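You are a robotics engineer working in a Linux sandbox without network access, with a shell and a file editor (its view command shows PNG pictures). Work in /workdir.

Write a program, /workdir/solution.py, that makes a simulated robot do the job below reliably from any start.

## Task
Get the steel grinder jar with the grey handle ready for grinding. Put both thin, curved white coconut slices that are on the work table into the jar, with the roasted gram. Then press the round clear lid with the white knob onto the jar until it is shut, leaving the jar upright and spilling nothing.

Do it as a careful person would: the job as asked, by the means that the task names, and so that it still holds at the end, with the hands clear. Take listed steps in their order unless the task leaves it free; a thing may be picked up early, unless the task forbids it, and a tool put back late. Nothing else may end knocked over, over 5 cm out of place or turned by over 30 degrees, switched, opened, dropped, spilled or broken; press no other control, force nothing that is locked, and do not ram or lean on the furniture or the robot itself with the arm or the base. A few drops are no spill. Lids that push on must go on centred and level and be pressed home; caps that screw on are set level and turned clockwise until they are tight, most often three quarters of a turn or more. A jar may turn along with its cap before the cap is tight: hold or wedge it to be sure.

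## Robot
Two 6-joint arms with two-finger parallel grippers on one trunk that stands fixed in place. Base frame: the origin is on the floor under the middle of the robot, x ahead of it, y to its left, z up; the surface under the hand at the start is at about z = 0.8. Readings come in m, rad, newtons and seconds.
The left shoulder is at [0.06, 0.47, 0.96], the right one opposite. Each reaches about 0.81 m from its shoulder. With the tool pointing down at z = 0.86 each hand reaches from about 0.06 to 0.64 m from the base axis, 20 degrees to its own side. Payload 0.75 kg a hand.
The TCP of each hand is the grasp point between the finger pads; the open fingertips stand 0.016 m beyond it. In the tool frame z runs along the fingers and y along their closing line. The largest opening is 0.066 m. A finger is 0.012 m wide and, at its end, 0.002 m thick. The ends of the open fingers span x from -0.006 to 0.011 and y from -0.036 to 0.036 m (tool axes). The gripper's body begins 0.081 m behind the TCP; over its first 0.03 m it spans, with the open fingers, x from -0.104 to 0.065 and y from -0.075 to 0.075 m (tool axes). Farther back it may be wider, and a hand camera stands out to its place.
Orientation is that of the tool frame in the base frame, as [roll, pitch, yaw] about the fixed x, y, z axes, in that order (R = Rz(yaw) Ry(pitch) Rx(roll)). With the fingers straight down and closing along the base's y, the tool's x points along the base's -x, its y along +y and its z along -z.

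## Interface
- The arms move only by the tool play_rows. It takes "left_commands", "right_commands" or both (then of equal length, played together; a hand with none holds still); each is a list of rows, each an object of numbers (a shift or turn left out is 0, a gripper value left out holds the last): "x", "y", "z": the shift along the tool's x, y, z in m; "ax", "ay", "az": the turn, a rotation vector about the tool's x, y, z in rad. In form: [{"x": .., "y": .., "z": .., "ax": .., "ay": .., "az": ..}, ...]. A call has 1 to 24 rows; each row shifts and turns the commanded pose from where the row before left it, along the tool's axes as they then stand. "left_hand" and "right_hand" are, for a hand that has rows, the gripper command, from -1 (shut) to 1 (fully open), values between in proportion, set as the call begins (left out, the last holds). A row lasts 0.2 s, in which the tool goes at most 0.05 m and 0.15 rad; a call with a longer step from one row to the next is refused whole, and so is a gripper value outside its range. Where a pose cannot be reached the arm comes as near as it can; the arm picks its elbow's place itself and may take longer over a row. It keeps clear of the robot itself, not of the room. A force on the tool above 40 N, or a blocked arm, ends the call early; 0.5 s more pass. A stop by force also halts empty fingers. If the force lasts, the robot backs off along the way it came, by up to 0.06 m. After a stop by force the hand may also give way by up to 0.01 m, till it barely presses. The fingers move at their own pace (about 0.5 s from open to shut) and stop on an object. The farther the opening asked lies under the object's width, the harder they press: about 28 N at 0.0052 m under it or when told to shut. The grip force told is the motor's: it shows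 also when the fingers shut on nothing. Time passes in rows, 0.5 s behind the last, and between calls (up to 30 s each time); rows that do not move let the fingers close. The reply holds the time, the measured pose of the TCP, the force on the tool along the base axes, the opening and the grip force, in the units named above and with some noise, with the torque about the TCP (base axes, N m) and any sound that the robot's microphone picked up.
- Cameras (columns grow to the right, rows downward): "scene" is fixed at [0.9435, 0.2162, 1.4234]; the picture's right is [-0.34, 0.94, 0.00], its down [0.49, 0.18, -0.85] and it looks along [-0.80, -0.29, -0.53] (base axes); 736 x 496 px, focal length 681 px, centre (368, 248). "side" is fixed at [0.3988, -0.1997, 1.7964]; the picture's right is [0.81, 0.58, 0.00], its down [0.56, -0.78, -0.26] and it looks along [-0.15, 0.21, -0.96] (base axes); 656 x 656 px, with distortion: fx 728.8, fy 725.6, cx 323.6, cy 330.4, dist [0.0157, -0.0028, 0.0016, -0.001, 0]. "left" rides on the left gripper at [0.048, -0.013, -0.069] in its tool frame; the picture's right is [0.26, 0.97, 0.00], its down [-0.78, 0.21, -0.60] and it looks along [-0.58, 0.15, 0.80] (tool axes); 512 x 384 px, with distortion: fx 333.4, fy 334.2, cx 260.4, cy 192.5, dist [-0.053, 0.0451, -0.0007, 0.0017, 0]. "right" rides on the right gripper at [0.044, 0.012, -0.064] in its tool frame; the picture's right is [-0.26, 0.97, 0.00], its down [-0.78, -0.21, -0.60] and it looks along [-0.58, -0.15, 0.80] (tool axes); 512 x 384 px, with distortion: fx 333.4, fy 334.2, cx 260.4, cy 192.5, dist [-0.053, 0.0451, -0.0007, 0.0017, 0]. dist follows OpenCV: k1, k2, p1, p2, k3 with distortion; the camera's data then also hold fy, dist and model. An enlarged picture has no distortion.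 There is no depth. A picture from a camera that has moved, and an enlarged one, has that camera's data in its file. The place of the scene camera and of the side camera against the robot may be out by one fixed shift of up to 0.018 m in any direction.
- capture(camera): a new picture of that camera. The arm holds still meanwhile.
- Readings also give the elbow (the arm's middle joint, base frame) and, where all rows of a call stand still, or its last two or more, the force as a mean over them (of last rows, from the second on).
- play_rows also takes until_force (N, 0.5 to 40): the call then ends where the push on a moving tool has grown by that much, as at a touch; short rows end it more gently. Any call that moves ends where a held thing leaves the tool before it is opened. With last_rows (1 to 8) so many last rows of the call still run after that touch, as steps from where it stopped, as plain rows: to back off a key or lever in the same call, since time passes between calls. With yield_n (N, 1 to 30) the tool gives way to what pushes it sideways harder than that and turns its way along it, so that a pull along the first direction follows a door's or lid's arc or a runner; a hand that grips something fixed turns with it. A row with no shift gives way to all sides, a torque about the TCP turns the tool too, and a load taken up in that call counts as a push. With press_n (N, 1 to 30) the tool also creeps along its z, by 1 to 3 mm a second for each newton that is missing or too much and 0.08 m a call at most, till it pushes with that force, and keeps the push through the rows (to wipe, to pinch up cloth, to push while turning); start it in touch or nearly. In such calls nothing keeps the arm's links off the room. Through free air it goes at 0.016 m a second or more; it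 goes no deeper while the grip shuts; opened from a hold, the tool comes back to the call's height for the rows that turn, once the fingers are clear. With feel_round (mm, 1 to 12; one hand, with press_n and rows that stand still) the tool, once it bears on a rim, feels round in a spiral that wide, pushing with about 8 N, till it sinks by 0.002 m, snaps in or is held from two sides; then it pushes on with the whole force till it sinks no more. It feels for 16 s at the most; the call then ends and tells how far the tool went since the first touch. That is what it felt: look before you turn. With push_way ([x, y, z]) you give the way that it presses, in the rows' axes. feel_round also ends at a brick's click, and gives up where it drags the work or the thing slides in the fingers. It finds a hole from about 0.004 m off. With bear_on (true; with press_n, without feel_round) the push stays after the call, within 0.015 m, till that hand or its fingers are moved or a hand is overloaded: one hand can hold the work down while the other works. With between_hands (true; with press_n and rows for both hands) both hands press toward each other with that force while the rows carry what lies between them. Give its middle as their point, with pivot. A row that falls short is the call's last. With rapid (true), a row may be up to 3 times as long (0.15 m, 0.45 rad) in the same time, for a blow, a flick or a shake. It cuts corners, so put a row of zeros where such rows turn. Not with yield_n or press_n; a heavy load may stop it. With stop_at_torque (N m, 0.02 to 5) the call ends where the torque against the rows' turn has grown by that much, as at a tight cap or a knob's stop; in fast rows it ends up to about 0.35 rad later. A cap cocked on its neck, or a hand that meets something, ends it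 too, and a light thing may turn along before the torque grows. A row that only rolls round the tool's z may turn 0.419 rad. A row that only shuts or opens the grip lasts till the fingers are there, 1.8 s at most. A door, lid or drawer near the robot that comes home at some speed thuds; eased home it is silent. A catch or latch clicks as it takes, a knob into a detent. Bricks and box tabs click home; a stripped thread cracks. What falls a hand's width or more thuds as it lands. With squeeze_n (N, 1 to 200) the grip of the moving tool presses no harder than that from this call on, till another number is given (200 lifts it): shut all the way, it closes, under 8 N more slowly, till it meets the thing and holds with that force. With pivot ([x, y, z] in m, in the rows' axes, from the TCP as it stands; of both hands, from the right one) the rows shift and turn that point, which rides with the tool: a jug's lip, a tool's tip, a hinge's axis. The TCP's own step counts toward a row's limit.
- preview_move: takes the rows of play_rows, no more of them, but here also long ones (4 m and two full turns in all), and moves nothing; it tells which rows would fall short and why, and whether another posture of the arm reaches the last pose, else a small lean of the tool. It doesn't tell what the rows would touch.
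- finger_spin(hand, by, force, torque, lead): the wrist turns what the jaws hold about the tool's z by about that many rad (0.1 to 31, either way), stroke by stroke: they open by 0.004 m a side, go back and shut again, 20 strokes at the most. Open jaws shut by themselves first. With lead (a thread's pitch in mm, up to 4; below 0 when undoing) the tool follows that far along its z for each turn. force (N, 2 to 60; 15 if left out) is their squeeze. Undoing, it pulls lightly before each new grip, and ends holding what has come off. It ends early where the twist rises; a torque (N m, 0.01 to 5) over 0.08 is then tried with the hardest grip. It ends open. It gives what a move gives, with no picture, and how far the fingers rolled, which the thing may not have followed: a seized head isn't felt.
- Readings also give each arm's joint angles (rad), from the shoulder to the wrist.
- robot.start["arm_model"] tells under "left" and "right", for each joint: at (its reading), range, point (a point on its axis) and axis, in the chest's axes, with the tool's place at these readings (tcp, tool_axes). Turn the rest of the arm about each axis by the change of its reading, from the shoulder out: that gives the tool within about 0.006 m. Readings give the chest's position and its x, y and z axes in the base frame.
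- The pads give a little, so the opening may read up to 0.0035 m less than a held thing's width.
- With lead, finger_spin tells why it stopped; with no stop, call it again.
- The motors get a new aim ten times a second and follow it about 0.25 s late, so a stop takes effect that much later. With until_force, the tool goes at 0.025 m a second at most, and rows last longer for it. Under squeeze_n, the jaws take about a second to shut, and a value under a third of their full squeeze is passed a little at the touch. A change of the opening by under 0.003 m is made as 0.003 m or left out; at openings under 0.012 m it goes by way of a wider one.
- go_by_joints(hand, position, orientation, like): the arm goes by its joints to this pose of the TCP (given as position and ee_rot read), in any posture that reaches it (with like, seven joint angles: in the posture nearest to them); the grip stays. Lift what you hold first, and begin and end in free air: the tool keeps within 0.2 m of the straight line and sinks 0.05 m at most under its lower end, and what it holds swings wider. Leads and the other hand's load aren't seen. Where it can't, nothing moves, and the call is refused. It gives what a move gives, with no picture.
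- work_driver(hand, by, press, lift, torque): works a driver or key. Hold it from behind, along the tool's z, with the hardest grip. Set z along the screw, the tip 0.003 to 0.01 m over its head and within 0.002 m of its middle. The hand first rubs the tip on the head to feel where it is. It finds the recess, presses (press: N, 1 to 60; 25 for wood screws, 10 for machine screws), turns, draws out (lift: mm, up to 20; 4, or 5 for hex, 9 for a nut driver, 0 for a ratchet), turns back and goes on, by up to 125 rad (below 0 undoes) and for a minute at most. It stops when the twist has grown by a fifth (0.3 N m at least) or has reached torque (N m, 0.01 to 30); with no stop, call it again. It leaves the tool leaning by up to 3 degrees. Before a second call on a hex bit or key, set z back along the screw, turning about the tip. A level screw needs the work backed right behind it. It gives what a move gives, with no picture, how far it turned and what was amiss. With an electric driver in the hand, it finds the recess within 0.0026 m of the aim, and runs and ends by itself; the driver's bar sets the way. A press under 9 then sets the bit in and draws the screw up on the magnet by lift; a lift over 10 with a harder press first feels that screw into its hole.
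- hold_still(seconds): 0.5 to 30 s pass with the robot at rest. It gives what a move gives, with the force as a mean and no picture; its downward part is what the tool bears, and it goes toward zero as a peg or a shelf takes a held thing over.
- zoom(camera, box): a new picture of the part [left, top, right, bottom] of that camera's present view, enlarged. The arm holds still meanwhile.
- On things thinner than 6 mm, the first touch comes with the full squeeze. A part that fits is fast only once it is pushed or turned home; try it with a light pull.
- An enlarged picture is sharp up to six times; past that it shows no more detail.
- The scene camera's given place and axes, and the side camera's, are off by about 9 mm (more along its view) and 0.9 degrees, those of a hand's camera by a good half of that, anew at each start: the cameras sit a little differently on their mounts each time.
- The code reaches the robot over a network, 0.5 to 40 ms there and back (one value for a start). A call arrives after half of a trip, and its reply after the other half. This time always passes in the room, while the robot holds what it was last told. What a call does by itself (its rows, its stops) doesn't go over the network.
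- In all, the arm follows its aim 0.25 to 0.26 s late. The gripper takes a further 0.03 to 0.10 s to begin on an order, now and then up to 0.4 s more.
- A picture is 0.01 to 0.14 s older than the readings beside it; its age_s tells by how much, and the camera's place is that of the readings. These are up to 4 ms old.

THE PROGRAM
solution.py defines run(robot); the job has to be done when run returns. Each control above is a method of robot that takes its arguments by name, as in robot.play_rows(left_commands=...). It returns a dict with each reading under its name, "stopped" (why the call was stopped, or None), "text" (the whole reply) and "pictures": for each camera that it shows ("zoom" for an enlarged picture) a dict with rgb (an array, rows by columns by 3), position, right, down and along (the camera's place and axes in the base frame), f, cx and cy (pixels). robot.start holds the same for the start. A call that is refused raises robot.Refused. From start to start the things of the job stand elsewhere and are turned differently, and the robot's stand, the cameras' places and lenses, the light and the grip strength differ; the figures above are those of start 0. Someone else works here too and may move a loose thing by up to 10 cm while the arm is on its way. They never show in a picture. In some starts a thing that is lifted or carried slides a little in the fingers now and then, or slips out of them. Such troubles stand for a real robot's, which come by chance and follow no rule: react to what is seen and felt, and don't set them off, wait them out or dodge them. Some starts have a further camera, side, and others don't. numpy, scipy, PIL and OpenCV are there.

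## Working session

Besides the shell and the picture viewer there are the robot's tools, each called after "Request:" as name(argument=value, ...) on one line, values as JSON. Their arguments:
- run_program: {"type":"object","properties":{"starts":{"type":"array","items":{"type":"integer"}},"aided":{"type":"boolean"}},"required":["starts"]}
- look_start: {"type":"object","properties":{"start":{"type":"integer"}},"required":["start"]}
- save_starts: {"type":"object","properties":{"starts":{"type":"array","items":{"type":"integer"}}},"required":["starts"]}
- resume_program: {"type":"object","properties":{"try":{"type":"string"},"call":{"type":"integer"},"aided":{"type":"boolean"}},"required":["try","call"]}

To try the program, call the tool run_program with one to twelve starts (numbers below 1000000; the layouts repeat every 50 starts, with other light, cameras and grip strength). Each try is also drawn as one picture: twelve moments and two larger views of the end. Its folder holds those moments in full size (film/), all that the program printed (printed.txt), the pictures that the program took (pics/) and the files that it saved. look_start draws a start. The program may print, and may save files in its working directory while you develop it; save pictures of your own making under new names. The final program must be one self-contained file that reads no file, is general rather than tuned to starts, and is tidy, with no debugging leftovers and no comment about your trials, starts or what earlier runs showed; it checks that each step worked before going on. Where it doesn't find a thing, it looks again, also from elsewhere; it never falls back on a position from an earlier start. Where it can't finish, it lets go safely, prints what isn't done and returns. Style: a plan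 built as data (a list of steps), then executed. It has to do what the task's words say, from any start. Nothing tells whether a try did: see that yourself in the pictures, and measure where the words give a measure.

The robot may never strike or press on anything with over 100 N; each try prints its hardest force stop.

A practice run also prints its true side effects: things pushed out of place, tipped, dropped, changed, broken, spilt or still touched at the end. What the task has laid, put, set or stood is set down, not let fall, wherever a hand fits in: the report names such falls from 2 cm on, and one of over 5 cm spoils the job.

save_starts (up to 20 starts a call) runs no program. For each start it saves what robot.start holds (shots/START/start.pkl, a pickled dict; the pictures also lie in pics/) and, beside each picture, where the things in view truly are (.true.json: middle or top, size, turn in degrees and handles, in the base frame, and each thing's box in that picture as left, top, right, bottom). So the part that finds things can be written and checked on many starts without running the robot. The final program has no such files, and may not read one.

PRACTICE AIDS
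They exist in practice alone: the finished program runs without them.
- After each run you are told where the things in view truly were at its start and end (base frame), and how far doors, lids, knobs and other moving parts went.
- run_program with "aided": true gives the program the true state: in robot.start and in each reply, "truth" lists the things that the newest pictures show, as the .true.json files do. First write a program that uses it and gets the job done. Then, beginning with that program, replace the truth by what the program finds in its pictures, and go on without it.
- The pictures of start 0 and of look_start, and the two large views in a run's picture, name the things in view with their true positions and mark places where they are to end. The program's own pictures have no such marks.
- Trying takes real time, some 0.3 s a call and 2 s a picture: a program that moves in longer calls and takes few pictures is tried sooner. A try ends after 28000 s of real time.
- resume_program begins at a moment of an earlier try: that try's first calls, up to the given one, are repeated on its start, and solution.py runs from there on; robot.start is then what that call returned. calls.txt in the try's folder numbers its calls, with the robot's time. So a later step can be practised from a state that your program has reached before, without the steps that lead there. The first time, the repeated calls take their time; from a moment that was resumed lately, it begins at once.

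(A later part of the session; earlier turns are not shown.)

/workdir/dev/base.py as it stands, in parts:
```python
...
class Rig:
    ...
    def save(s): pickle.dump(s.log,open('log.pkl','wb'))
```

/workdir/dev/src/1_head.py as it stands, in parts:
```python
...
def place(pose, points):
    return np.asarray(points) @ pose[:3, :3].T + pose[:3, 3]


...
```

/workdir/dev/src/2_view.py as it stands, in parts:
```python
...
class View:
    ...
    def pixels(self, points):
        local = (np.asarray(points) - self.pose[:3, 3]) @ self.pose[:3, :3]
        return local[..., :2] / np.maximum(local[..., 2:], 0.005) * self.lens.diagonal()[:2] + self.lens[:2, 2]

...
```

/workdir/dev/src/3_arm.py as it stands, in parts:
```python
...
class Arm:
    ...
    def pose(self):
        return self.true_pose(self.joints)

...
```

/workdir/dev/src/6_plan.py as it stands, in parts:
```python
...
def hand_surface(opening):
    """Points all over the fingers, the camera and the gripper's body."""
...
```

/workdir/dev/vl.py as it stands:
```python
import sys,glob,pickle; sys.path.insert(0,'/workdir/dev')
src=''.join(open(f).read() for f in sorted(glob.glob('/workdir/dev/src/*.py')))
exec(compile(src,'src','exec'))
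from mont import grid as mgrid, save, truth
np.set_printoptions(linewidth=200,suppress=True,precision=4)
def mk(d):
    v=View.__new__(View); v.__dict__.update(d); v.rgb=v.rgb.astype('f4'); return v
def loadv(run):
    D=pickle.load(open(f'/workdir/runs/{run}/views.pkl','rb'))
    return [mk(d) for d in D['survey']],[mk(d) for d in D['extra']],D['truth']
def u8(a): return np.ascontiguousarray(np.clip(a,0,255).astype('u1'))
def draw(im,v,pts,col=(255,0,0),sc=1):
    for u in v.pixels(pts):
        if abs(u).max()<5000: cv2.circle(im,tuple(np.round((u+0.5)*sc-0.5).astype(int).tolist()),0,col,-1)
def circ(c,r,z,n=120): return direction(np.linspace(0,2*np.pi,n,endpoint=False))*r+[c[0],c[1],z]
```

```bash
cd /workdir && python3 - <<'EOF'
import re
L=open('runs/020_start0/log.txt').read().split('\n')
idx=[i for i,l in enumerate(L) if 'lowered' in l]
k=0
for n,i in enumerate(idx):
    prev=[l for l in L[max(0,i-14):i] if re.match(r' *[\d.]+ +r \[',l)][-4:]
    nxt=[l for l in L[i+1:i+5] if re.match(r' *[\d.]+ +r \[',l)][:1]
    tr=[l for l in L[i+1:i+4] if 'slice0.043' in l][:1]
    f=lambda l:re.sub(r'\s+',' ',l)
    zs=[ (re.search(r'\[(.*?)\]',l).group(1).split()[2], re.search(r'F \[(.*?)\]',l).group(1).split()[2]) for l in prev]
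    print(n//2,'PICK' if n%2==0 else '  put',L[i][:6],' '.join(a+'/'+b for a,b in zs),'|',f(nxt[0])[8:] if nxt else '', f(tr[0])[30:] if tr else '')
EOF
cat > /tmp/a.py <<'EOF'
exec(open('/workdir/dev/vl.py').read())
_,V,T=loadv('020_start0')
ims=[]
for v in V:
    if hasattr(v,'other'):
        c=v.pixels(place(v.other,[0,0,-0.07])); im=u8(255*(v.rgb/255)**0.55); sc=2
        im=cv2.resize(im,None,fx=sc,fy=sc,interpolation=cv2.INTER_CUBIC)
        draw(im,v,place(v.other,hand_surface(0.022)),(255,60,60),sc)
        x,y=(c*sc).astype(int); im=cv2.copyMakeBorder(im,300,300,300,300,0)[y+300-200:y+300+200,x+300-260:x+300+260]
        ims.append(im); print(v.pose[:3,3],v.pose[:3,2])
save('dev/a.png',mgrid(ims,3))
EOF
python3 /tmp/a.py
```

```text
0 PICK  227.3 815.8/10.5 815.8/10.5 815.8/8.6 815.8/8.2 |  [ 276.6 -123.6 816.1] F [ 2.2 -0.7 9.7] w 0.0089  3 [ 0.283 -0.124 0.803] 2 91.0
0   put  263.3 829.5/1.1 826.8/5.3 824.8/6.2 821.4/5.1 |  [ 360.2 -236.9 821.1] F [-0.2 0.6 -0.2] w 0.0204  3 [ 0.353 -0.24 0.803] 8 -105.0
1 PICK  289.8 817./4.7 817./9.2 817./18.5 816.9/20.3 |  [ 356.4 -243.9 816.7] F [-6.8 -6.8 21. ] w 0.0174  3 [ 0.35 -0.239 0.803] 8 -106.0
1   put  324.8 828.4/6.9 824.2/2.8 821.7/6.3 820.6/4.4 |  [ 361.2 -242.4 819.7] F [-4.4 -5. 3.9] w 0.02  3 [ 0.35 -0.239 0.803] 7 -106.0
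2 PICK  348.3 816.8/2.5 816.4/8.7 816.3/10.7 816.3/13. |  [ 357.9 -239.5 816.3] F [ 4.2 2.6 12.4] w 0.0074  3 [ 0.351 -0.24 0.805] 21 -117.0
2   put  380.9 828./2.8 825.8/5. 823.2/3.8 820.1/6.1 |  [ 361.4 -236.9 820.1] F [-1. 0.4 -0.9] w 0.02  3 [ 0.355 -0.235 0.803] 6 -103.0
3 PICK  407.1 816.7/10.4 816.7/15.5 816.7/13.1 816.6/11.6 |  [ 366.1 -239. 816.2] F [-2.2 -4.1 11.1] w 0.0081  3 [ 0.359 -0.235 0.803] 4 -104.0
3   put  437.9 829.8/3.1 826.9/4. 824.4/4.1 821./2.2 |  [ 362.8 -241.3 821.1] F [-1.9 -1.5 -1.2] w 0.0204  3 [ 0.365 -0.235 0.802] 1 179.0
4 PICK  461.6 816./6.8 815.8/10.7 815.8/10.7 815.8/9.8 |  [ 374.8 -238.4 815.8] F [-5.5 -3. 10.3] w 0.0078  3 [ 0.365 -0.235 0.803] 5 -178.0
4   put  492.4 829.4/6.2 825.9/6.1 823.2/6.3 820.9/5.6 |  [ 361.2 -237. 820.9] F [-1.4 -0.6 -1.4] w 0.02  3 [ 0.369 -0.252 0.801] 174 -97.0
5 PICK  519.9 816.1/11.1 816./10.7 816./12. 816./14.9 |  [ 362.8 -255.4 816. ] F [-1.5 -3.8 16.2] w 0.0159  3 [ 0.368 -0.252 0.801] 174 -95.0
5   put  552.3 829.2/3.2 827.3/6.1 825.2/6.5 820.1/3.5 |  [ 361.4 -241.7 820.1] F [-0.7 -0.3 1.3] w 0.02  3 [ 0.359 -0.235 0.801] 174 -23.0
6 PICK  578.5 817.2/9.6 817.3/5.3 817.2/13.3 817.1/17.9 |  [ 358.9 -242. 817.1] F [-5.2 0.4 20. ] w 0.0215  3 [ 0.357 -0.24 0.801] 174 -17.0
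6   put  614.0 827.4/5.2 825.2/6.4 822.6/6.1 819.8/6.2 |  [ 360.9 -236.9 819.8] F [-1.1 0.6 -1.1] w 0.02  3 [ 0.357 -0.239 0.801] 174 -17.0
7 PICK  639.4 816.8/11.1 816.8/10.5 816.6/15.4 816.6/17.4 |  [ 360.4 -241.2 816.1] F [-3.1 -0.6 8.5] w 0.0074  3 [ 0.356 -0.237 0.802] 177 -10.0
7   put  668.3 827.8/4.1 825.3/6.6 822.8/6.9 820.2/6.8 |  [ 362.5 -241.2 820.2] F [-1.9 -2. -1.3] w 0.0204  3 [ 0.361 -0.234 0.801] 174 -21.0
8 PICK  695.2 816.1/13.2 816.1/16.1 816.1/17.6 816.1/17.3 |  [ 353. -238.9 816.1] F [-6.2 -8. 16.8] w 0.0129  3 [ 0.36 -0.235 0.801] 174 -21.0
8   put  731.1 828./6.4 824.9/5.9 822.2/6.4 820.9/5.8 |  [ 361.4 -237.3 820.9] F [-1.4 0.9 -0.2] w 0.02  3 [ 0.356 -0.237 0.801] 174 84.0
9 PICK  758.3 816.6/9.4 816.6/9.4 816.6/10.9 816.6/12.2 |  [ 362.4 -228.4 816.3] F [-0.7 -0.3 17.3] w 0.02  3 [ 0.35 -0.238 0.801] 174 85.0
9   put  796.4 827.8/5.7 825.8/6.5 822.4/5.8 819.9/1.8 |  [ 359.7 -241.7 819.6] F [0.1 0.3 0.7] w 0.0204  3 [ 0.348 -0.241 0.802] 177 81.0
10 PICK  822.6 815.6/5.1 815.6/7.2 815.6/7.1 815.8/16.9 |  [ 357.8 -235.1 815.8] F [-2.1 -2. 15.3] w 0.0078  3 [ 0.35 -0.239 0.802] 176 72.0
10   put  852.0 827.3/5.1 825.7/5.9 822.1/6.9 820.3/2.8 |  [ 358.9 -237.6 820.3] F [-0.9 0.4 1.1] w 0.0196  3 [ 0.349 -0.241 0.801] 174 72.0
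11 PICK  878.0 817.9/8.6 817.8/4.8 818./5.9 817.9/5.4 |  [ 360.1 -237.3 816.8] F [-5.1 -3.9 7.1] w 0.007  3 [ 0.35 -0.244 0.803] 170 79.0
11   put  911.2 829./6.2 826.1/6.1 822.8/6.2 820.7/5.7 |  [ 361.9 -241.6 820.6] F [-1.2 0.5 -1.3] w 0.02  3 [ 0.358 -0.233 0.801] 174 -21.0
12 PICK  936.1 818.2/7.6 818.1/10.8 818.1/12.6 817.9/17.3 |  [ 361.4 -233.8 816.7] F [ 1.1 3.6 11.3] w 0.0078  3 [ 0.358 -0.23 0.803] 178 -12.0
12   put  968.2 829.1/4.5 825.5/4.9 823.2/6.3 820.8/6. |  [ 360.3 -235.9 820.8] F [-0.9 -0.1 -0.9] w 0.0204  3 [ 0.351 -0.239 0.801] 174 66.0
13 PICK  993.2 820.9/5. 819.9/6.4 816.2/7.1 816.1/4.1 |  [ 359.3 -237.5 816.1] F [-5.5 -5. 5.4] w 0.007  3 [ 0.351 -0.242 0.802] 176 74.0
13   put 1024.9 829./5. 825.3/5.1 822.9/6. 820.5/5.4 |  [ 362.2 -241.7 820.5] F [-2.1 -0.8 -1. ] w 0.02  3 [ 0.359 -0.234 0.801] 174 -22.0
14 PICK 1049.4 815.7/11.1 815.8/8.6 815.8/6. 815.7/6. |  [ 378.3 -236.6 815.9] F [-4.2 -0.3 9.5] w 0.0067  3 [ 0.362 -0.235 0.802] 175 -28.0
14   put 1079.5 827.6/3.9 825.6/5.7 822.9/6.7 820.4/6.3 |  [ 359.8 -236.8 820.4] F [-0.6 0.4 -0.5] w 0.0196  3 [ 0.344 -0.244 0.801] 174 3.0
15 PICK 1104.1 818.5/6.7 818.2/13.2 818./18.4 817.8/21.4 |  [ 349.5 -243.6 817.6] F [-9.7 -3.9 19.7] w 0.0  3 [ 0.347 -0.243 0.801] 175 1.0
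15   put 1136.0 831.3/4.7 827.1/4.5 825./6.1 820.7/3.2 |  [ 361.1 -241.1 820.6] F [-0.3 -0.9 -0.8] w 0.02  
16 PICK 1160.2 815.9/12.1 815.9/13.9 815.9/15.2 815.9/18.2 |  [ 352. -251.1 815.9] F [-1.8 -2.3 18.1] w 0.02  3 [ 0.345 -0.248 0.801] 175 7.0
16   put 1193.7 827.7/6.4 823.3/2.7 822.4/4.7 821./4.3 |  [ 362.3 -236.2 821. ] F [-0.4 -1.2 -0.9] w 0.02  
[ 0.3427 -0.1738  1.1047] [0.1472 0.4892 0.8597]
[ 0.3428 -0.1739  1.1042] [0.1484 0.4894 0.8593]
[ 0.3428 -0.1739  1.1039] [0.1493 0.4896 0.8591]
[ 0.343  -0.174   1.1037] [0.1462 0.4882 0.8604]
[ 0.3431 -0.174   1.1036] [0.1464 0.4881 0.8604]
[ 0.3432 -0.174   1.1034] [0.1466 0.488  0.8604]
```

View /workdir/dev/a.png

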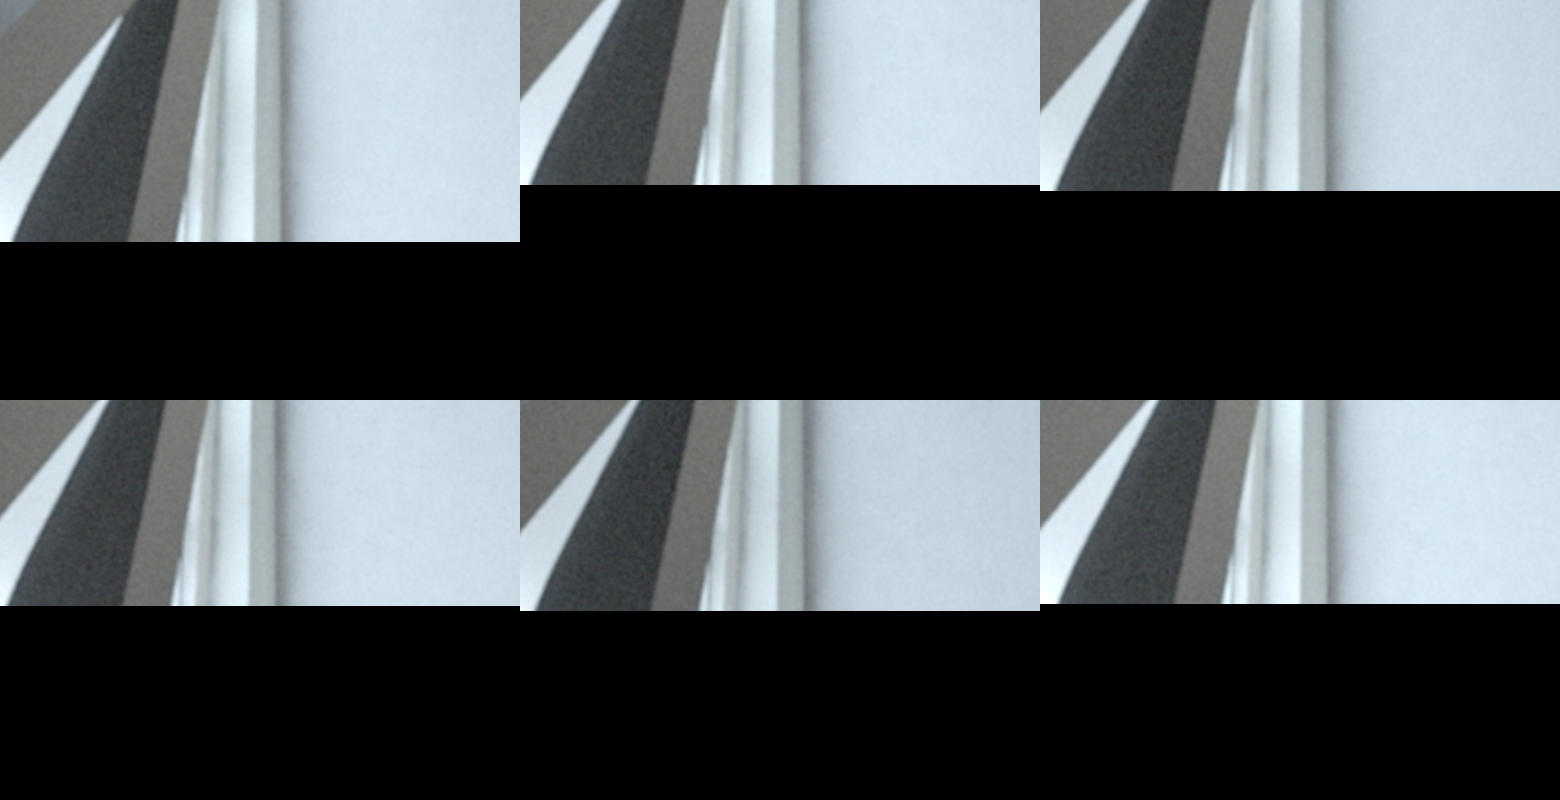

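```bash
cd /workdir; for t in 160 495 800 1083; do awk -v t=$t '$2>t{print; exit}' runs/020_start0/calls.txt; done; printf 'def run(robot):\n    pass\n' > solution.py
```

```text
58 162.7 s play_rows
232 495.2 s play_rows
388 801.5 s play_rows
542 1084.1 s play_rows
```

Request:
resume_program(try="020_start0", call=541)

```text
start 0: the program ran to its end; ended at 1082 s after 0 calls; force stops 0; side effects: coconut broken; picture: runs/021_start0/film.png
truly, at the start (base frame, m): coconut slice middle [0.488, -0.195, 0.803], turned -31.0 degrees; grinder jar middle [0.295, 0.026, 0.856], turned 11.0 degrees; coconut slice middle [0.281, -0.123, 0.803], turned 107.0 degrees; lid latch middle [0.223, 0.012, 0.904], slid to 0.0 (shut 0.0, open 0.009); jar spindle middle [0.317, 0.03, 0.831], turned to -0.0 degrees (shut 0.0, open 360.0); grinder jar lid middle [0.39, 0.2, 0.823], turned -90.0 degrees
truly, at the end (base frame, m): coconut slice middle [0.488, -0.195, 0.803], turned -31.0 degrees; grinder jar middle [0.295, 0.026, 0.856], turned 11.0 degrees; coconut slice middle [0.344, -0.244, 0.801], turned 3.0 degrees; dough ball middle [0.555, -0.41, 0.816]; jar spindle middle [0.317, 0.03, 0.831], turned to -0.0 degrees (shut 0.0, open 360.0); tablespoon middle [0.621, -0.145, 0.809], turned -101.0 degrees; lid latch middle [0.223, 0.012, 0.904], slid to 0.0 (shut 0.0, open 0.009); small steel plate middle [0.575, -0.45, 0.809], turned -90.0 degrees; steel bowl middle [0.565, 0.55, 0.828], turned -90.0 degrees; grinder jar lid middle [0.39, 0.2, 0.823], turned -90.0 degrees
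truly, parts that move: lid latch slides from 0 (shut) to 9 (open) mm: 0 at the start, 0 to 0 on the way, 0 at the end; jar spindle turns from 0 (shut) to 360 (open) degrees: -0 at the start, -0 to -0 on the way, -0 at the end
```

Request:
resume_program(try="020_start0", call=231)

```text
start 0: the program ran to its end; ended at 492 s after 0 calls; force stops 0; side effects: coconut broken; coconut is still touched; picture: runs/022_start0/film.png
truly, at the start (base frame, m): coconut slice middle [0.488, -0.195, 0.803], turned -31.0 degrees; grinder jar middle [0.295, 0.026, 0.856], turned 11.0 degrees; coconut slice middle [0.281, -0.123, 0.803], turned 107.0 degrees; lid latch middle [0.223, 0.012, 0.904], slid to 0.0 (shut 0.0, open 0.009); jar spindle middle [0.317, 0.03, 0.831], turned to -0.0 degrees (shut 0.0, open 360.0); grinder jar lid middle [0.39, 0.2, 0.823], turned -90.0 degrees
truly, at the end (base frame, m): coconut slice middle [0.488, -0.195, 0.803], turned -31.0 degrees; grinder jar middle [0.295, 0.026, 0.856], turned 11.0 degrees; coconut slice middle [0.359, -0.248, 0.816], turned -115.0 degrees; dough ball middle [0.555, -0.41, 0.816]; jar spindle middle [0.317, 0.03, 0.831], turned to -0.0 degrees (shut 0.0, open 360.0); tablespoon middle [0.621, -0.145, 0.809], turned -101.0 degrees; lid latch middle [0.223, 0.012, 0.904], slid to 0.0 (shut 0.0, open 0.009); small steel plate middle [0.575, -0.45, 0.809], turned -90.0 degrees; steel bowl middle [0.565, 0.55, 0.828], turned -90.0 degrees; grinder jar lid middle [0.39, 0.2, 0.823], turned -90.0 degrees
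truly, parts that move: lid latch slides from 0 (shut) to 9 (open) mm: 0 at the start, 0 to 0 on the way, 0 at the end; jar spindle turns from 0 (shut) to 360 (open) degrees: -0 at the start, -0 to -0 on the way, -0 at the end
```

```bash
cd /workdir; awk '$2>225 && $2<500' runs/020_start0/calls.txt | awk '{printf "%s:%s%s ",$1,$2,($4=="capture"?"c":"")}'
```

```text
93:225.4 94:226.3 95:227.3 96:231.0 97:232.7 98:233.9 99:238.4 100:242.9 101:247.4 102:248.6 103:253.9 104:257.9 105:259.6 106:260.5 107:261.5 108:262.4 109:263.3 110:266.1 111:268.0 112:270.5 113:273.9 114:273.9c 115:276.6 116:280.1 117:281.9 118:281.9c 119:283.3 120:284.2 121:285.1 122:286.1 123:287.0 124:287.9 125:288.9 126:289.8 127:296.8 128:298.5 129:299.4 130:303.9 131:308.5 132:313.0 133:314.1 134:318.6 135:319.8 136:320.9 137:321.9 138:322.9 139:323.8 140:324.8 141:327.1 142:329.0 143:331.9 144:334.8 145:334.8c 146:337.4 147:339.9 148:341.2 149:341.2c 150:342.7 151:343.6 152:344.5 153:345.5 154:346.4 155:347.3 156:348.3 157:355.2 158:356.9 159:358.1 160:362.6 161:367.1 162:371.6 163:372.8 164:374.7 165:376.2 166:377.2 167:378.1 168:379.1 169:380.0 170:380.9 171:383.7 172:385.6 173:388.1 174:391.5 175:391.5c 176:394.1 177:397.2 178:398.9 179:398.9c 180:400.4 181:401.3 182:402.2 183:403.2 184:404.3 185:405.2 186:406.2 187:407.1 188:410.2 189:412.0 190:413.1 191:417.6 192:422.2 193:426.7 194:427.8 195:432.4 196:434.1 197:435.0 198:436.0 199:437.0 200:437.9 201:440.7 202:442.6 203:445.2 204:447.9 205:447.9c 206:450.5 207:452.1 208:453.6 209:453.6c 210:455.0 211:456.0 212:456.9 213:457.8 214:458.8 215:459.7 216:460.6 217:461.6 218:465.5 219:467.2 220:468.4 221:472.9 222:477.4 223:482.0 224:483.1 225:486.0 226:487.8 227:488.7 228:489.6 229:490.6 230:491.5 231:492.4 232:495.2 233:497.2 234:499.7 
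```

Request:
resume_program(try="020_start0", call=217)

```text
start 0: the program ran to its end; ended at 462 s after 0 calls; force stops 0; side effects: coconut broken; picture: runs/023_start0/film.png
truly, at the start (base frame, m): coconut slice middle [0.488, -0.195, 0.803], turned -31.0 degrees; grinder jar middle [0.295, 0.026, 0.856], turned 11.0 degrees; coconut slice middle [0.281, -0.123, 0.803], turned 107.0 degrees; lid latch middle [0.223, 0.012, 0.904], slid to 0.0 (shut 0.0, open 0.009); jar spindle middle [0.317, 0.03, 0.831], turned to -0.0 degrees (shut 0.0, open 360.0); grinder jar lid middle [0.39, 0.2, 0.823], turned -90.0 degrees
truly, at the end (base frame, m): coconut slice middle [0.488, -0.195, 0.803], turned -31.0 degrees; grinder jar middle [0.295, 0.026, 0.856], turned 11.0 degrees; coconut slice middle [0.365, -0.235, 0.802], turned 179.0 degrees; dough ball middle [0.555, -0.41, 0.816]; tablespoon middle [0.621, -0.145, 0.809], turned -101.0 degrees; jar spindle middle [0.317, 0.03, 0.831], turned to -0.0 degrees (shut 0.0, open 360.0); small steel plate middle [0.575, -0.45, 0.809], turned -90.0 degrees; lid latch middle [0.223, 0.012, 0.904], slid to 0.0 (shut 0.0, open 0.009); steel bowl middle [0.565, 0.55, 0.828], turned -90.0 degrees; grinder jar lid middle [0.39, 0.2, 0.823], turned -90.0 degrees
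truly, parts that move: lid latch slides from 0 (shut) to 9 (open) mm: 0 at the start, 0 to 0 on the way, 0 at the end; jar spindle turns from 0 (shut) to 360 (open) degrees: -0 at the start, -0 to -0 on the way, -0 at the end
```

```bash
cd /workdir; cat dev/e8.py | head -40
```

```text
import numpy as np
from scipy.spatial.transform import Rotation as Ro
def run(robot):
    st={'r':robot.start}
    def tr(n): return [t for t in st['r']['truth'] if t['name']==n][0]
    def off(): return np.array(tr('grinder jar lid')['centre'])-tr('jar spindle')['centre']
    def say(tag):
        r=st['r']; print(tag,r['left_position'],r['left_wrist_force'],r['stopped'],(off()*1e3).round(),tr('grinder jar lid')['tilt'],tr('jar spindle')['centre'],[l for l in r['text'].split('\n') if not l.startswith(('left','right','chest','t:'))])
    def go(d,n=1):
        R=Ro.from_euler('xyz',st['r']['left_ee_rot']).as_matrix(); v=R.T@np.array(d)/n
        st['r']=robot.play_rows(left_commands=[dict(zip('xyz',v.tolist()))]*n+[{}])
    o=OFF
    go([0,0,-0.010],3)
    for k in range(8):
        e=np.array(o)-off()[:2]
        if np.abs(e).max()<0.0006: break
        go([*e,0])
    say('hover')
    while off()[2]>0.0995: go([0,0,-0.002])
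    say('low')
    st['r']=robot.play_rows(left_commands=[{}]*4,press_n=15,feel_round=6); say('feel'); print(list(st['r']))
```

Request:
resume_program(try="020_start0", call=156)

```text
start 0: the program ran to its end; ended at 348 s after 0 calls; force stops 0; side effects: none; picture: runs/024_start0/film.png
truly, at the start (base frame, m): coconut slice middle [0.488, -0.195, 0.803], turned -31.0 degrees; grinder jar middle [0.295, 0.026, 0.856], turned 11.0 degrees; coconut slice middle [0.281, -0.123, 0.803], turned 107.0 degrees; lid latch middle [0.223, 0.012, 0.904], slid to 0.0 (shut 0.0, open 0.009); jar spindle middle [0.317, 0.03, 0.831], turned to -0.0 degrees (shut 0.0, open 360.0); grinder jar lid middle [0.39, 0.2, 0.823], turned -90.0 degrees
truly, at the end (base frame, m): coconut slice middle [0.488, -0.195, 0.803], turned -31.0 degrees; grinder jar middle [0.295, 0.026, 0.856], turned 11.0 degrees; coconut slice middle [0.349, -0.24, 0.803], turned -107.0 degrees; dough ball middle [0.555, -0.41, 0.816]; jar spindle middle [0.317, 0.03, 0.831], turned to -0.0 degrees (shut 0.0, open 360.0); tablespoon middle [0.621, -0.145, 0.809], turned -101.0 degrees; lid latch middle [0.223, 0.012, 0.904], slid to 0.0 (shut 0.0, open 0.009); small steel plate middle [0.575, -0.45, 0.809], turned -90.0 degrees; steel bowl middle [0.565, 0.55, 0.828], turned -90.0 degrees; grinder jar lid middle [0.39, 0.2, 0.823], turned -90.0 degrees
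truly, parts that move: lid latch slides from 0 (shut) to 9 (open) mm: 0 at the start, 0 to 0 on the way, 0 at the end; jar spindle turns from 0 (shut) to 360 (open) degrees: -0 at the start, -0 to -0 on the way, -0 at the end
```

```bash
cd /workdir; awk '$1>285 && $1<445' runs/020_start0/log.txt | cut -c1-100 | grep -v 'look\|arc' | awk '($1>288&&$1<300)||($1>318&&$1<330)||($1>347&&$1<385)||($1>406&&$1<414)||$1>431'
```

```text
 288.9      r [ 357.7 -245.1  817. ] F [-6.  -6.3 18.5] w 0.0215  
 289.8      r [ 358.1 -245.1  816.9] F [-3.1 -6.7 20.3] w 0.0211  
 289.8 lowered [ 0.4 -0.5  0.8 -0.1  1.7  3. ]
 296.8      r [ 356.4 -243.9  816.7] F [-6.8 -6.8 21. ] w 0.0174  
 298.5      r [ 355.6 -243.5  825.3] F [-1.1  0.1 -9.9] w 0.0  
 298.5       truth coconut slice0.043 [ 0.35  -0.239  0.803] 8 -106.0
 299.4      r [ 356.9 -244.2  830.9] F [10.6  6.5 -7.2] w 0.0  
 318.6      r [ 363.7 -240.   843.1] F [-9.5 -8.8  3.2] w 0.0  
 319.8      r [ 365.3 -238.9  834.7] F [2.9 1.5 6. ] w 0.0  
 320.9      r [ 362.8 -241.3  831.3] F [2.7 1.3 4.9] w 0.0  
 321.9      r [ 362.  -240.5  828.4] F [1.7 1.8 6.9] w 0.0  
 322.9      r [ 361.5 -241.6  824.2] F [-9.2 -6.4  2.8] w 0.0  
 323.8      r [ 364.  -240.7  821.7] F [1.3 0.7 6.3] w 0.0  
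 324.8      r [ 362.7 -241.3  820.6] F [1.9 0.5 4.4] w 0.0  
 324.8 lowered [-0.2 -0.4 -0.4 -2.5  1.6 -4.4]
 327.1      r [ 361.2 -242.4  819.7] F [-4.4 -5.   3.9] w 0.02  
 327.1       truth coconut slice0.043 [ 0.35  -0.239  0.803] 7 -106.0
 329.0      r [ 360.7 -242.5  868.1] F [  0.4   1.1 -10.1] w 0.02  
 329.0       truth coconut slice0.043 [ 0.349 -0.24   0.803] 8 -107.0
 347.3      r [ 357.9 -239.5  816.3] F [ 4.3  3.9 10.7] w 0.0218  
 348.3      r [ 358.  -239.5  816.3] F [ 0.6  2.2 13. ] w 0.0215  
 348.3 lowered [ 0.5  0.3  1.2  0.9 -2.4 -1.5]
 355.2      r [ 357.9 -239.5  816.3] F [ 4.2  2.6 12.4] w 0.0074  
 355.2       truth coconut slice0.043 [ 0.351 -0.24   0.805] 21 -117.0
 356.9      r [ 354.8 -241.7  825. ] F [-1.6 -0.6 -9.9] w 0.0059  
 356.9       truth coconut slice0.043 [ 0.349 -0.242  0.814] 33 -118.0
 358.1      r [ 359.3 -239.1  830.4] F [ 3.3  2.1 -7.7] w 0.0059  
 358.1       truth coconut slice0.043 [ 0.354 -0.24   0.82 ] 32 -119.0
 362.6      r [ 360.2 -238.4  831.6] F [ 4.2  3.5 -6.7] w 0.0059  
 362.6       truth coconut slice0.043 [ 0.355 -0.239  0.821] 33 -118.0
 367.1      r [ 361.  -237.6  832.8] F [ 5.8  3.2 -5.8] w 0.0059  
 367.1       truth coconut slice0.043 [ 0.356 -0.238  0.822] 33 -118.0
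 371.6      r [ 361.6 -237.4  833.9] F [ 5.2  3.9 -5.6] w 0.0059  
 371.6       truth coconut slice0.043 [ 0.356 -0.238  0.823] 33 -118.0
 372.8      r [ 357.7 -239.8  849.9] F [ -1.3  -0.1 -10.3] w 0.0059  
 372.8       truth coconut slice0.043 [ 0.353 -0.24   0.839] 33 -119.0
 374.7      r [ 364.  -235.   842.6] F [12.8 10.5 -4.5] w 0.0059  
 374.7       truth coconut slice0.043 [ 0.359 -0.235  0.832] 37 -106.0
 376.2      r [ 360.9 -237.1  834.7] F [-0.1  1.   5.4] w 0.0059  
 376.2       truth coconut slice0.043 [ 0.356 -0.237  0.823] 37 -106.0
 377.2      r [ 359.5 -239.6  830.8] F [-10.2  -7.8   1.3] w 0.0059  
 377.2       truth coconut slice0.043 [ 0.355 -0.239  0.82 ] 37 -107.0
 378.1      r [ 362.4 -237.3  828. ] F [-9.8 -8.7  2.8] w 0.0059  
 378.1       truth coconut slice0.043 [ 0.358 -0.237  0.817] 37 -106.0
 379.1      r [ 363.  -235.4  825.8] F [-0.2 -0.2  5. ] w 0.0059  
 379.1       truth coconut slice0.043 [ 0.358 -0.235  0.815] 37 -106.0
 380.0      r [ 358.9 -237.4  823.2] F [-1.3  0.1  3.8] w 0.0059  
 380.0       truth coconut slice0.043 [ 0.354 -0.237  0.812] 37 -107.0
 380.9      r [ 361.5 -237.2  820.1] F [-1.4 -0.7  6.1] w 0.0059  
 380.9       truth coconut slice0.043 [ 0.357 -0.237  0.809] 37 -107.0
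 380.9 lowered [ 0.5  0.  -0.9  0.6 -1.7 -3.8]
 383.7      r [ 361.4 -236.9  820.1] F [-1.   0.4 -0.9] w 0.02  
 383.7       truth coconut slice0.043 [ 0.355 -0.235  0.803] 6 -103.0
 406.2      r [ 362.7 -237.9  816.7] F [-7.9 -5.5 13.1] w 0.0215  
 407.1      r [ 362.6 -237.7  816.6] F [-11.5  -8.5  11.6] w 0.0215  
 407.1 lowered [-0.3  0.1  0.5 -7.4 -3.3 -2.3]
 410.2      r [ 366.1 -239.   816.2] F [-2.2 -4.1 11.1] w 0.0081  
 410.2       truth coconut slice0.043 [ 0.359 -0.235  0.803] 4 -104.0
 412.0      r [ 361.9 -239.3  825.1] F [-0.9 -0.8 -9.6] w 0.0081  
 412.0       truth coconut slice0.043 [ 0.355 -0.236  0.812] 4 -104.0
 413.1      r [ 367.2 -237.4  830.7] F [ 9.1  7.2 -7. ] w 0.0081  
 413.1       truth coconut slice0.043 [ 0.36  -0.234  0.818] 4 -104.0
 432.4      r [ 366.2 -238.8  844.4] F [12.1  7.2 -5.4] w 0.0074  
 432.4       truth coconut slice0.043 [ 0.369 -0.233  0.831] 2 177.0
 434.1      r [ 363.  -240.7  833. ] F [3.1 0.6 5.6] w 0.0074  
 434.1       truth coconut slice0.043 [ 0.366 -0.235  0.819] 3 176.0
 435.0      r [ 361.4 -240.6  829.8] F [-10.   -6.1   3.1] w 0.0074  
 435.0       truth coconut slice0.043 [ 0.364 -0.235  0.816] 2 176.0
 436.0      r [ 362.7 -240.6  826.9] F [-7.8 -4.7  4. ] w 0.0074  
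 436.0       truth coconut slice0.043 [ 0.366 -0.235  0.813] 2 177.0
 437.0      r [ 364.3 -240.5  824.4] F [-1.3  0.9  4.1] w 0.0074  
 437.0       truth coconut slice0.043 [ 0.367 -0.234  0.811] 2 176.0
 437.9      r [ 362.8 -241.3  821. ] F [-3.5 -1.4  2.2] w 0.0074  
 437.9       truth coconut slice0.043 [ 0.366 -0.235  0.807] 2 176.0
 437.9 lowered [-0.1 -0.5  0.   1.1  3.1 -3. ]
 440.7      r [ 362.8 -241.3  821.1] F [-1.9 -1.5 -1.2] w 0.0204  
 440.7       truth coconut slice0.043 [ 0.365 -0.235  0.802] 1 179.0
 442.6      r [ 360.5 -243.   867.4] F [ -0.4   0.4 -10. ] w 0.0204  
```

```bash
cd /workdir; cat > solution.py <<'EOF'
def run(robot):
    def say(r):
        t=[t for t in r.get('truth',[]) if t['name']=='coconut slice' and t['size'][0]<0.05]
        print(r['t'],r['right_gripper_width'],r['right_finger_force'],r['right_wrist_force'],r['stopped'],[(x['centre'],x['tilt'],x['size']) for x in t],[l for l in r['text'].split('\n') if not l.startswith(('left','right','chest','t:'))])
    say(robot.start)
    say(robot.play_rows(right_commands=[{}]*8,right_hand=-1,squeeze_n=10))
EOF
```

```text
(no output)
```

Request:
resume_program(try="020_start0", call=156, aided=true)

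```text
start 0: the program ran to its end; ended at 355 s after 1 calls; force stops 0; side effects: coconut is still touched; picture: runs/025_start0/film.png
truly, at the start (base frame, m): coconut slice middle [0.488, -0.195, 0.803], turned -31.0 degrees; grinder jar middle [0.295, 0.026, 0.856], turned 11.0 degrees; coconut slice middle [0.281, -0.123, 0.803], turned 107.0 degrees; lid latch middle [0.223, 0.012, 0.904], slid to 0.0 (shut 0.0, open 0.009); jar spindle middle [0.317, 0.03, 0.831], turned to -0.0 degrees (shut 0.0, open 360.0); grinder jar lid middle [0.39, 0.2, 0.823], turned -90.0 degrees
truly, at the end (base frame, m): coconut slice middle [0.488, -0.195, 0.803], turned -31.0 degrees; grinder jar middle [0.295, 0.026, 0.856], turned 11.0 degrees; coconut slice middle [0.351, -0.24, 0.805], turned -117.0 degrees; dough ball middle [0.555, -0.41, 0.816]; jar spindle middle [0.317, 0.03, 0.831], turned to -0.0 degrees (shut 0.0, open 360.0); tablespoon middle [0.621, -0.145, 0.809], turned -101.0 degrees; lid latch middle [0.223, 0.012, 0.904], slid to 0.0 (shut 0.0, open 0.009); small steel plate middle [0.575, -0.45, 0.809], turned -90.0 degrees; steel bowl middle [0.565, 0.55, 0.828], turned -90.0 degrees; grinder jar lid middle [0.39, 0.2, 0.823], turned -90.0 degrees
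truly, parts that move: lid latch slides from 0 (shut) to 9 (open) mm: 0 at the start, 0 to 0 on the way, 0 at the end; jar spindle turns from 0 (shut) to 360 (open) degrees: -0 at the start, -0 to -0 on the way, -0 at the end
348.3 0.0215 0.1 [1.5, 1.3, 12.7] None [([0.349, -0.24, 0.803], 8, [0.043, 0.024, 0.005])] []
355.2 0.0074 18.7 [4.4, 3.5, 13.0] None [([0.351, -0.24, 0.805], 21, [0.043, 0.024, 0.005])] []
```

```bash
cd /workdir; cat >> solution.py <<'EOF'
    for k in range(4): say(robot.play_rows(right_commands=[{'z':-0.004}]*2))
EOF
```

```text
(no output)
```

Request:
resume_program(try="020_start0", call=156, aided=true)

```text
start 0: the program ran to its end; ended at 359 s after 5 calls; force stops 0; side effects: coconut broken; coconut is still touched; picture: runs/026_start0/film.png
truly, at the start (base frame, m): coconut slice middle [0.488, -0.195, 0.803], turned -31.0 degrees; grinder jar middle [0.295, 0.026, 0.856], turned 11.0 degrees; coconut slice middle [0.281, -0.123, 0.803], turned 107.0 degrees; lid latch middle [0.223, 0.012, 0.904], slid to 0.0 (shut 0.0, open 0.009); jar spindle middle [0.317, 0.03, 0.831], turned to -0.0 degrees (shut 0.0, open 360.0); grinder jar lid middle [0.39, 0.2, 0.823], turned -90.0 degrees
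truly, at the end (base frame, m): coconut slice middle [0.488, -0.195, 0.803], turned -31.0 degrees; grinder jar middle [0.295, 0.026, 0.856], turned 11.0 degrees; coconut slice middle [0.354, -0.245, 0.822], turned -127.0 degrees; dough ball middle [0.555, -0.41, 0.816]; jar spindle middle [0.317, 0.03, 0.831], turned to -0.0 degrees (shut 0.0, open 360.0); tablespoon middle [0.621, -0.145, 0.809], turned -101.0 degrees; lid latch middle [0.223, 0.012, 0.904], slid to 0.0 (shut 0.0, open 0.009); small steel plate middle [0.575, -0.45, 0.809], turned -90.0 degrees; steel bowl middle [0.565, 0.55, 0.828], turned -90.0 degrees; grinder jar lid middle [0.39, 0.2, 0.823], turned -90.0 degrees
truly, parts that move: lid latch slides from 0 (shut) to 9 (open) mm: 0 at the start, 0 to 0 on the way, 0 at the end; jar spindle turns from 0 (shut) to 360 (open) degrees: -0 at the start, -0 to -0 on the way, -0 at the end
348.3 0.0215 0.1 [1.5, 1.3, 12.7] None [([0.349, -0.24, 0.803], 8, [0.043, 0.024, 0.005])] []
355.2 0.0074 18.7 [4.4, 3.5, 13.0] None [([0.351, -0.24, 0.805], 21, [0.043, 0.024, 0.005])] []
356.1 0.0067 17.1 [-6.4, -6.1, 0.8] None [([0.35, -0.241, 0.807], 24, [0.043, 0.024, 0.005])] []
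357.6 0.0019 10.6 [-6.1, -5.3, -3.3] None [([0.354, -0.245, 0.815], 90, [0.043, 0.024, 0.005])] []
358.5 0.0019 10.6 [-3.0, -3.4, -7.5] None [([0.354, -0.245, 0.818], 90, [0.043, 0.024, 0.005])] []
359.4 0.0019 10.2 [-0.4, -1.5, -8.6] None [([0.354, -0.245, 0.822], 90, [0.043, 0.024, 0.005])] []
```

```bash
cd /workdir; head -5 solution.py > /tmp/h.py; cp /tmp/h.py solution.py; cat >> solution.py <<'EOF'
    for k in range(12):
        r=robot.play_rows(right_commands=[{'z':-0.002}]); print(r['right_position'],end=' '); say(r)
        if r['right_wrist_force'][2]<0.5: break
    r=robot.play_rows(right_commands=[{}]*8,right_hand=-1,squeeze_n=7); print(r['right_position'],end=' '); say(r)
    for k in range(3): say(robot.play_rows(right_commands=[{'z':-0.004}]*2))
    for k in range(2): say(robot.play_rows(right_commands=[{}]*20))
EOF
```

```text
(no output)
```

Request:
resume_program(try="020_start0", call=156, aided=true)

```text
start 0: the program ran to its end; ended at 367 s after 11 calls; force stops 0; side effects: none; picture: runs/027_start0/film.png
truly, at the start (base frame, m): coconut slice middle [0.488, -0.195, 0.803], turned -31.0 degrees; grinder jar middle [0.295, 0.026, 0.856], turned 11.0 degrees; coconut slice middle [0.281, -0.123, 0.803], turned 107.0 degrees; lid latch middle [0.223, 0.012, 0.904], slid to 0.0 (shut 0.0, open 0.009); jar spindle middle [0.317, 0.03, 0.831], turned to -0.0 degrees (shut 0.0, open 360.0); grinder jar lid middle [0.39, 0.2, 0.823], turned -90.0 degrees
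truly, at the end (base frame, m): coconut slice middle [0.488, -0.195, 0.803], turned -31.0 degrees; grinder jar middle [0.295, 0.026, 0.856], turned 11.0 degrees; coconut slice middle [0.351, -0.24, 0.803], turned -115.0 degrees; dough ball middle [0.555, -0.41, 0.816]; jar spindle middle [0.317, 0.03, 0.831], turned to -0.0 degrees (shut 0.0, open 360.0); tablespoon middle [0.621, -0.145, 0.809], turned -101.0 degrees; lid latch middle [0.223, 0.012, 0.904], slid to 0.0 (shut 0.0, open 0.009); small steel plate middle [0.575, -0.45, 0.809], turned -90.0 degrees; steel bowl middle [0.565, 0.55, 0.828], turned -90.0 degrees; grinder jar lid middle [0.39, 0.2, 0.823], turned -90.0 degrees
truly, parts that move: lid latch slides from 0 (shut) to 9 (open) mm: 0 at the start, 0 to 0 on the way, 0 at the end; jar spindle turns from 0 (shut) to 360 (open) degrees: -0 at the start, -0 to -0 on the way, -0 at the end
348.3 0.0215 0.1 [1.5, 1.3, 12.7] None [([0.349, -0.24, 0.803], 8, [0.043, 0.024, 0.005])] []
[0.359, -0.2425, 0.8163] 349.0 0.0215 0.1 [-2.2, -1.1, 8.9] None [([0.349, -0.24, 0.803], 8, [0.043, 0.024, 0.005])] []
[0.3589, -0.2425, 0.8163] 349.7 0.0215 0.0 [-1.4, -0.9, 4.9] None [([0.349, -0.24, 0.803], 8, [0.043, 0.024, 0.005])] []
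[0.3575, -0.2436, 0.8167] 350.4 0.0215 0.0 [-4.9, -3.8, 1.6] None [([0.349, -0.24, 0.803], 8, [0.043, 0.024, 0.005])] []
[0.3569, -0.2442, 0.8171] 351.2 0.0215 0.1 [-6.8, -5.2, 1.2] None [([0.349, -0.24, 0.803], 8, [0.043, 0.024, 0.005])] []
[0.3561, -0.2449, 0.8174] 351.9 0.0215 0.1 [-6.2, -4.7, -0.1] None [([0.349, -0.24, 0.803], 8, [0.043, 0.024, 0.005])] []
[0.3569, -0.2442, 0.8191] 354.8 0.0056 7.2 [-4.4, -4.6, 3.5] None [([0.35, -0.239, 0.803], 10, [0.043, 0.024, 0.005])] []
356.4 0.0 18.0 [-1.9, -0.7, -1.1] stopped in row 2 (right hand): the held thing left the tool; the commanded pose is now the measured one [([0.351, -0.24, 0.803], 8, [0.043, 0.024, 0.005])] ['stopped in row 2 (right hand): the held thing left the tool; the commanded pose is now the measured one']
357.3 0.0 18.6 [-3.6, -4.4, -6.0] None [([0.351, -0.24, 0.803], 8, [0.043, 0.024, 0.005])] []
358.2 0.0 18.1 [-1.3, -0.9, -9.2] None [([0.351, -0.24, 0.803], 8, [0.043, 0.024, 0.005])] []
362.7 0.0 17.8 [1.6, 0.4, -7.3] None [([0.351, -0.24, 0.803], 8, [0.043, 0.024, 0.005])] []
367.2 0.0 17.8 [2.4, 0.9, -6.9] None [([0.351, -0.24, 0.803], 8, [0.043, 0.024, 0.005])] []
```

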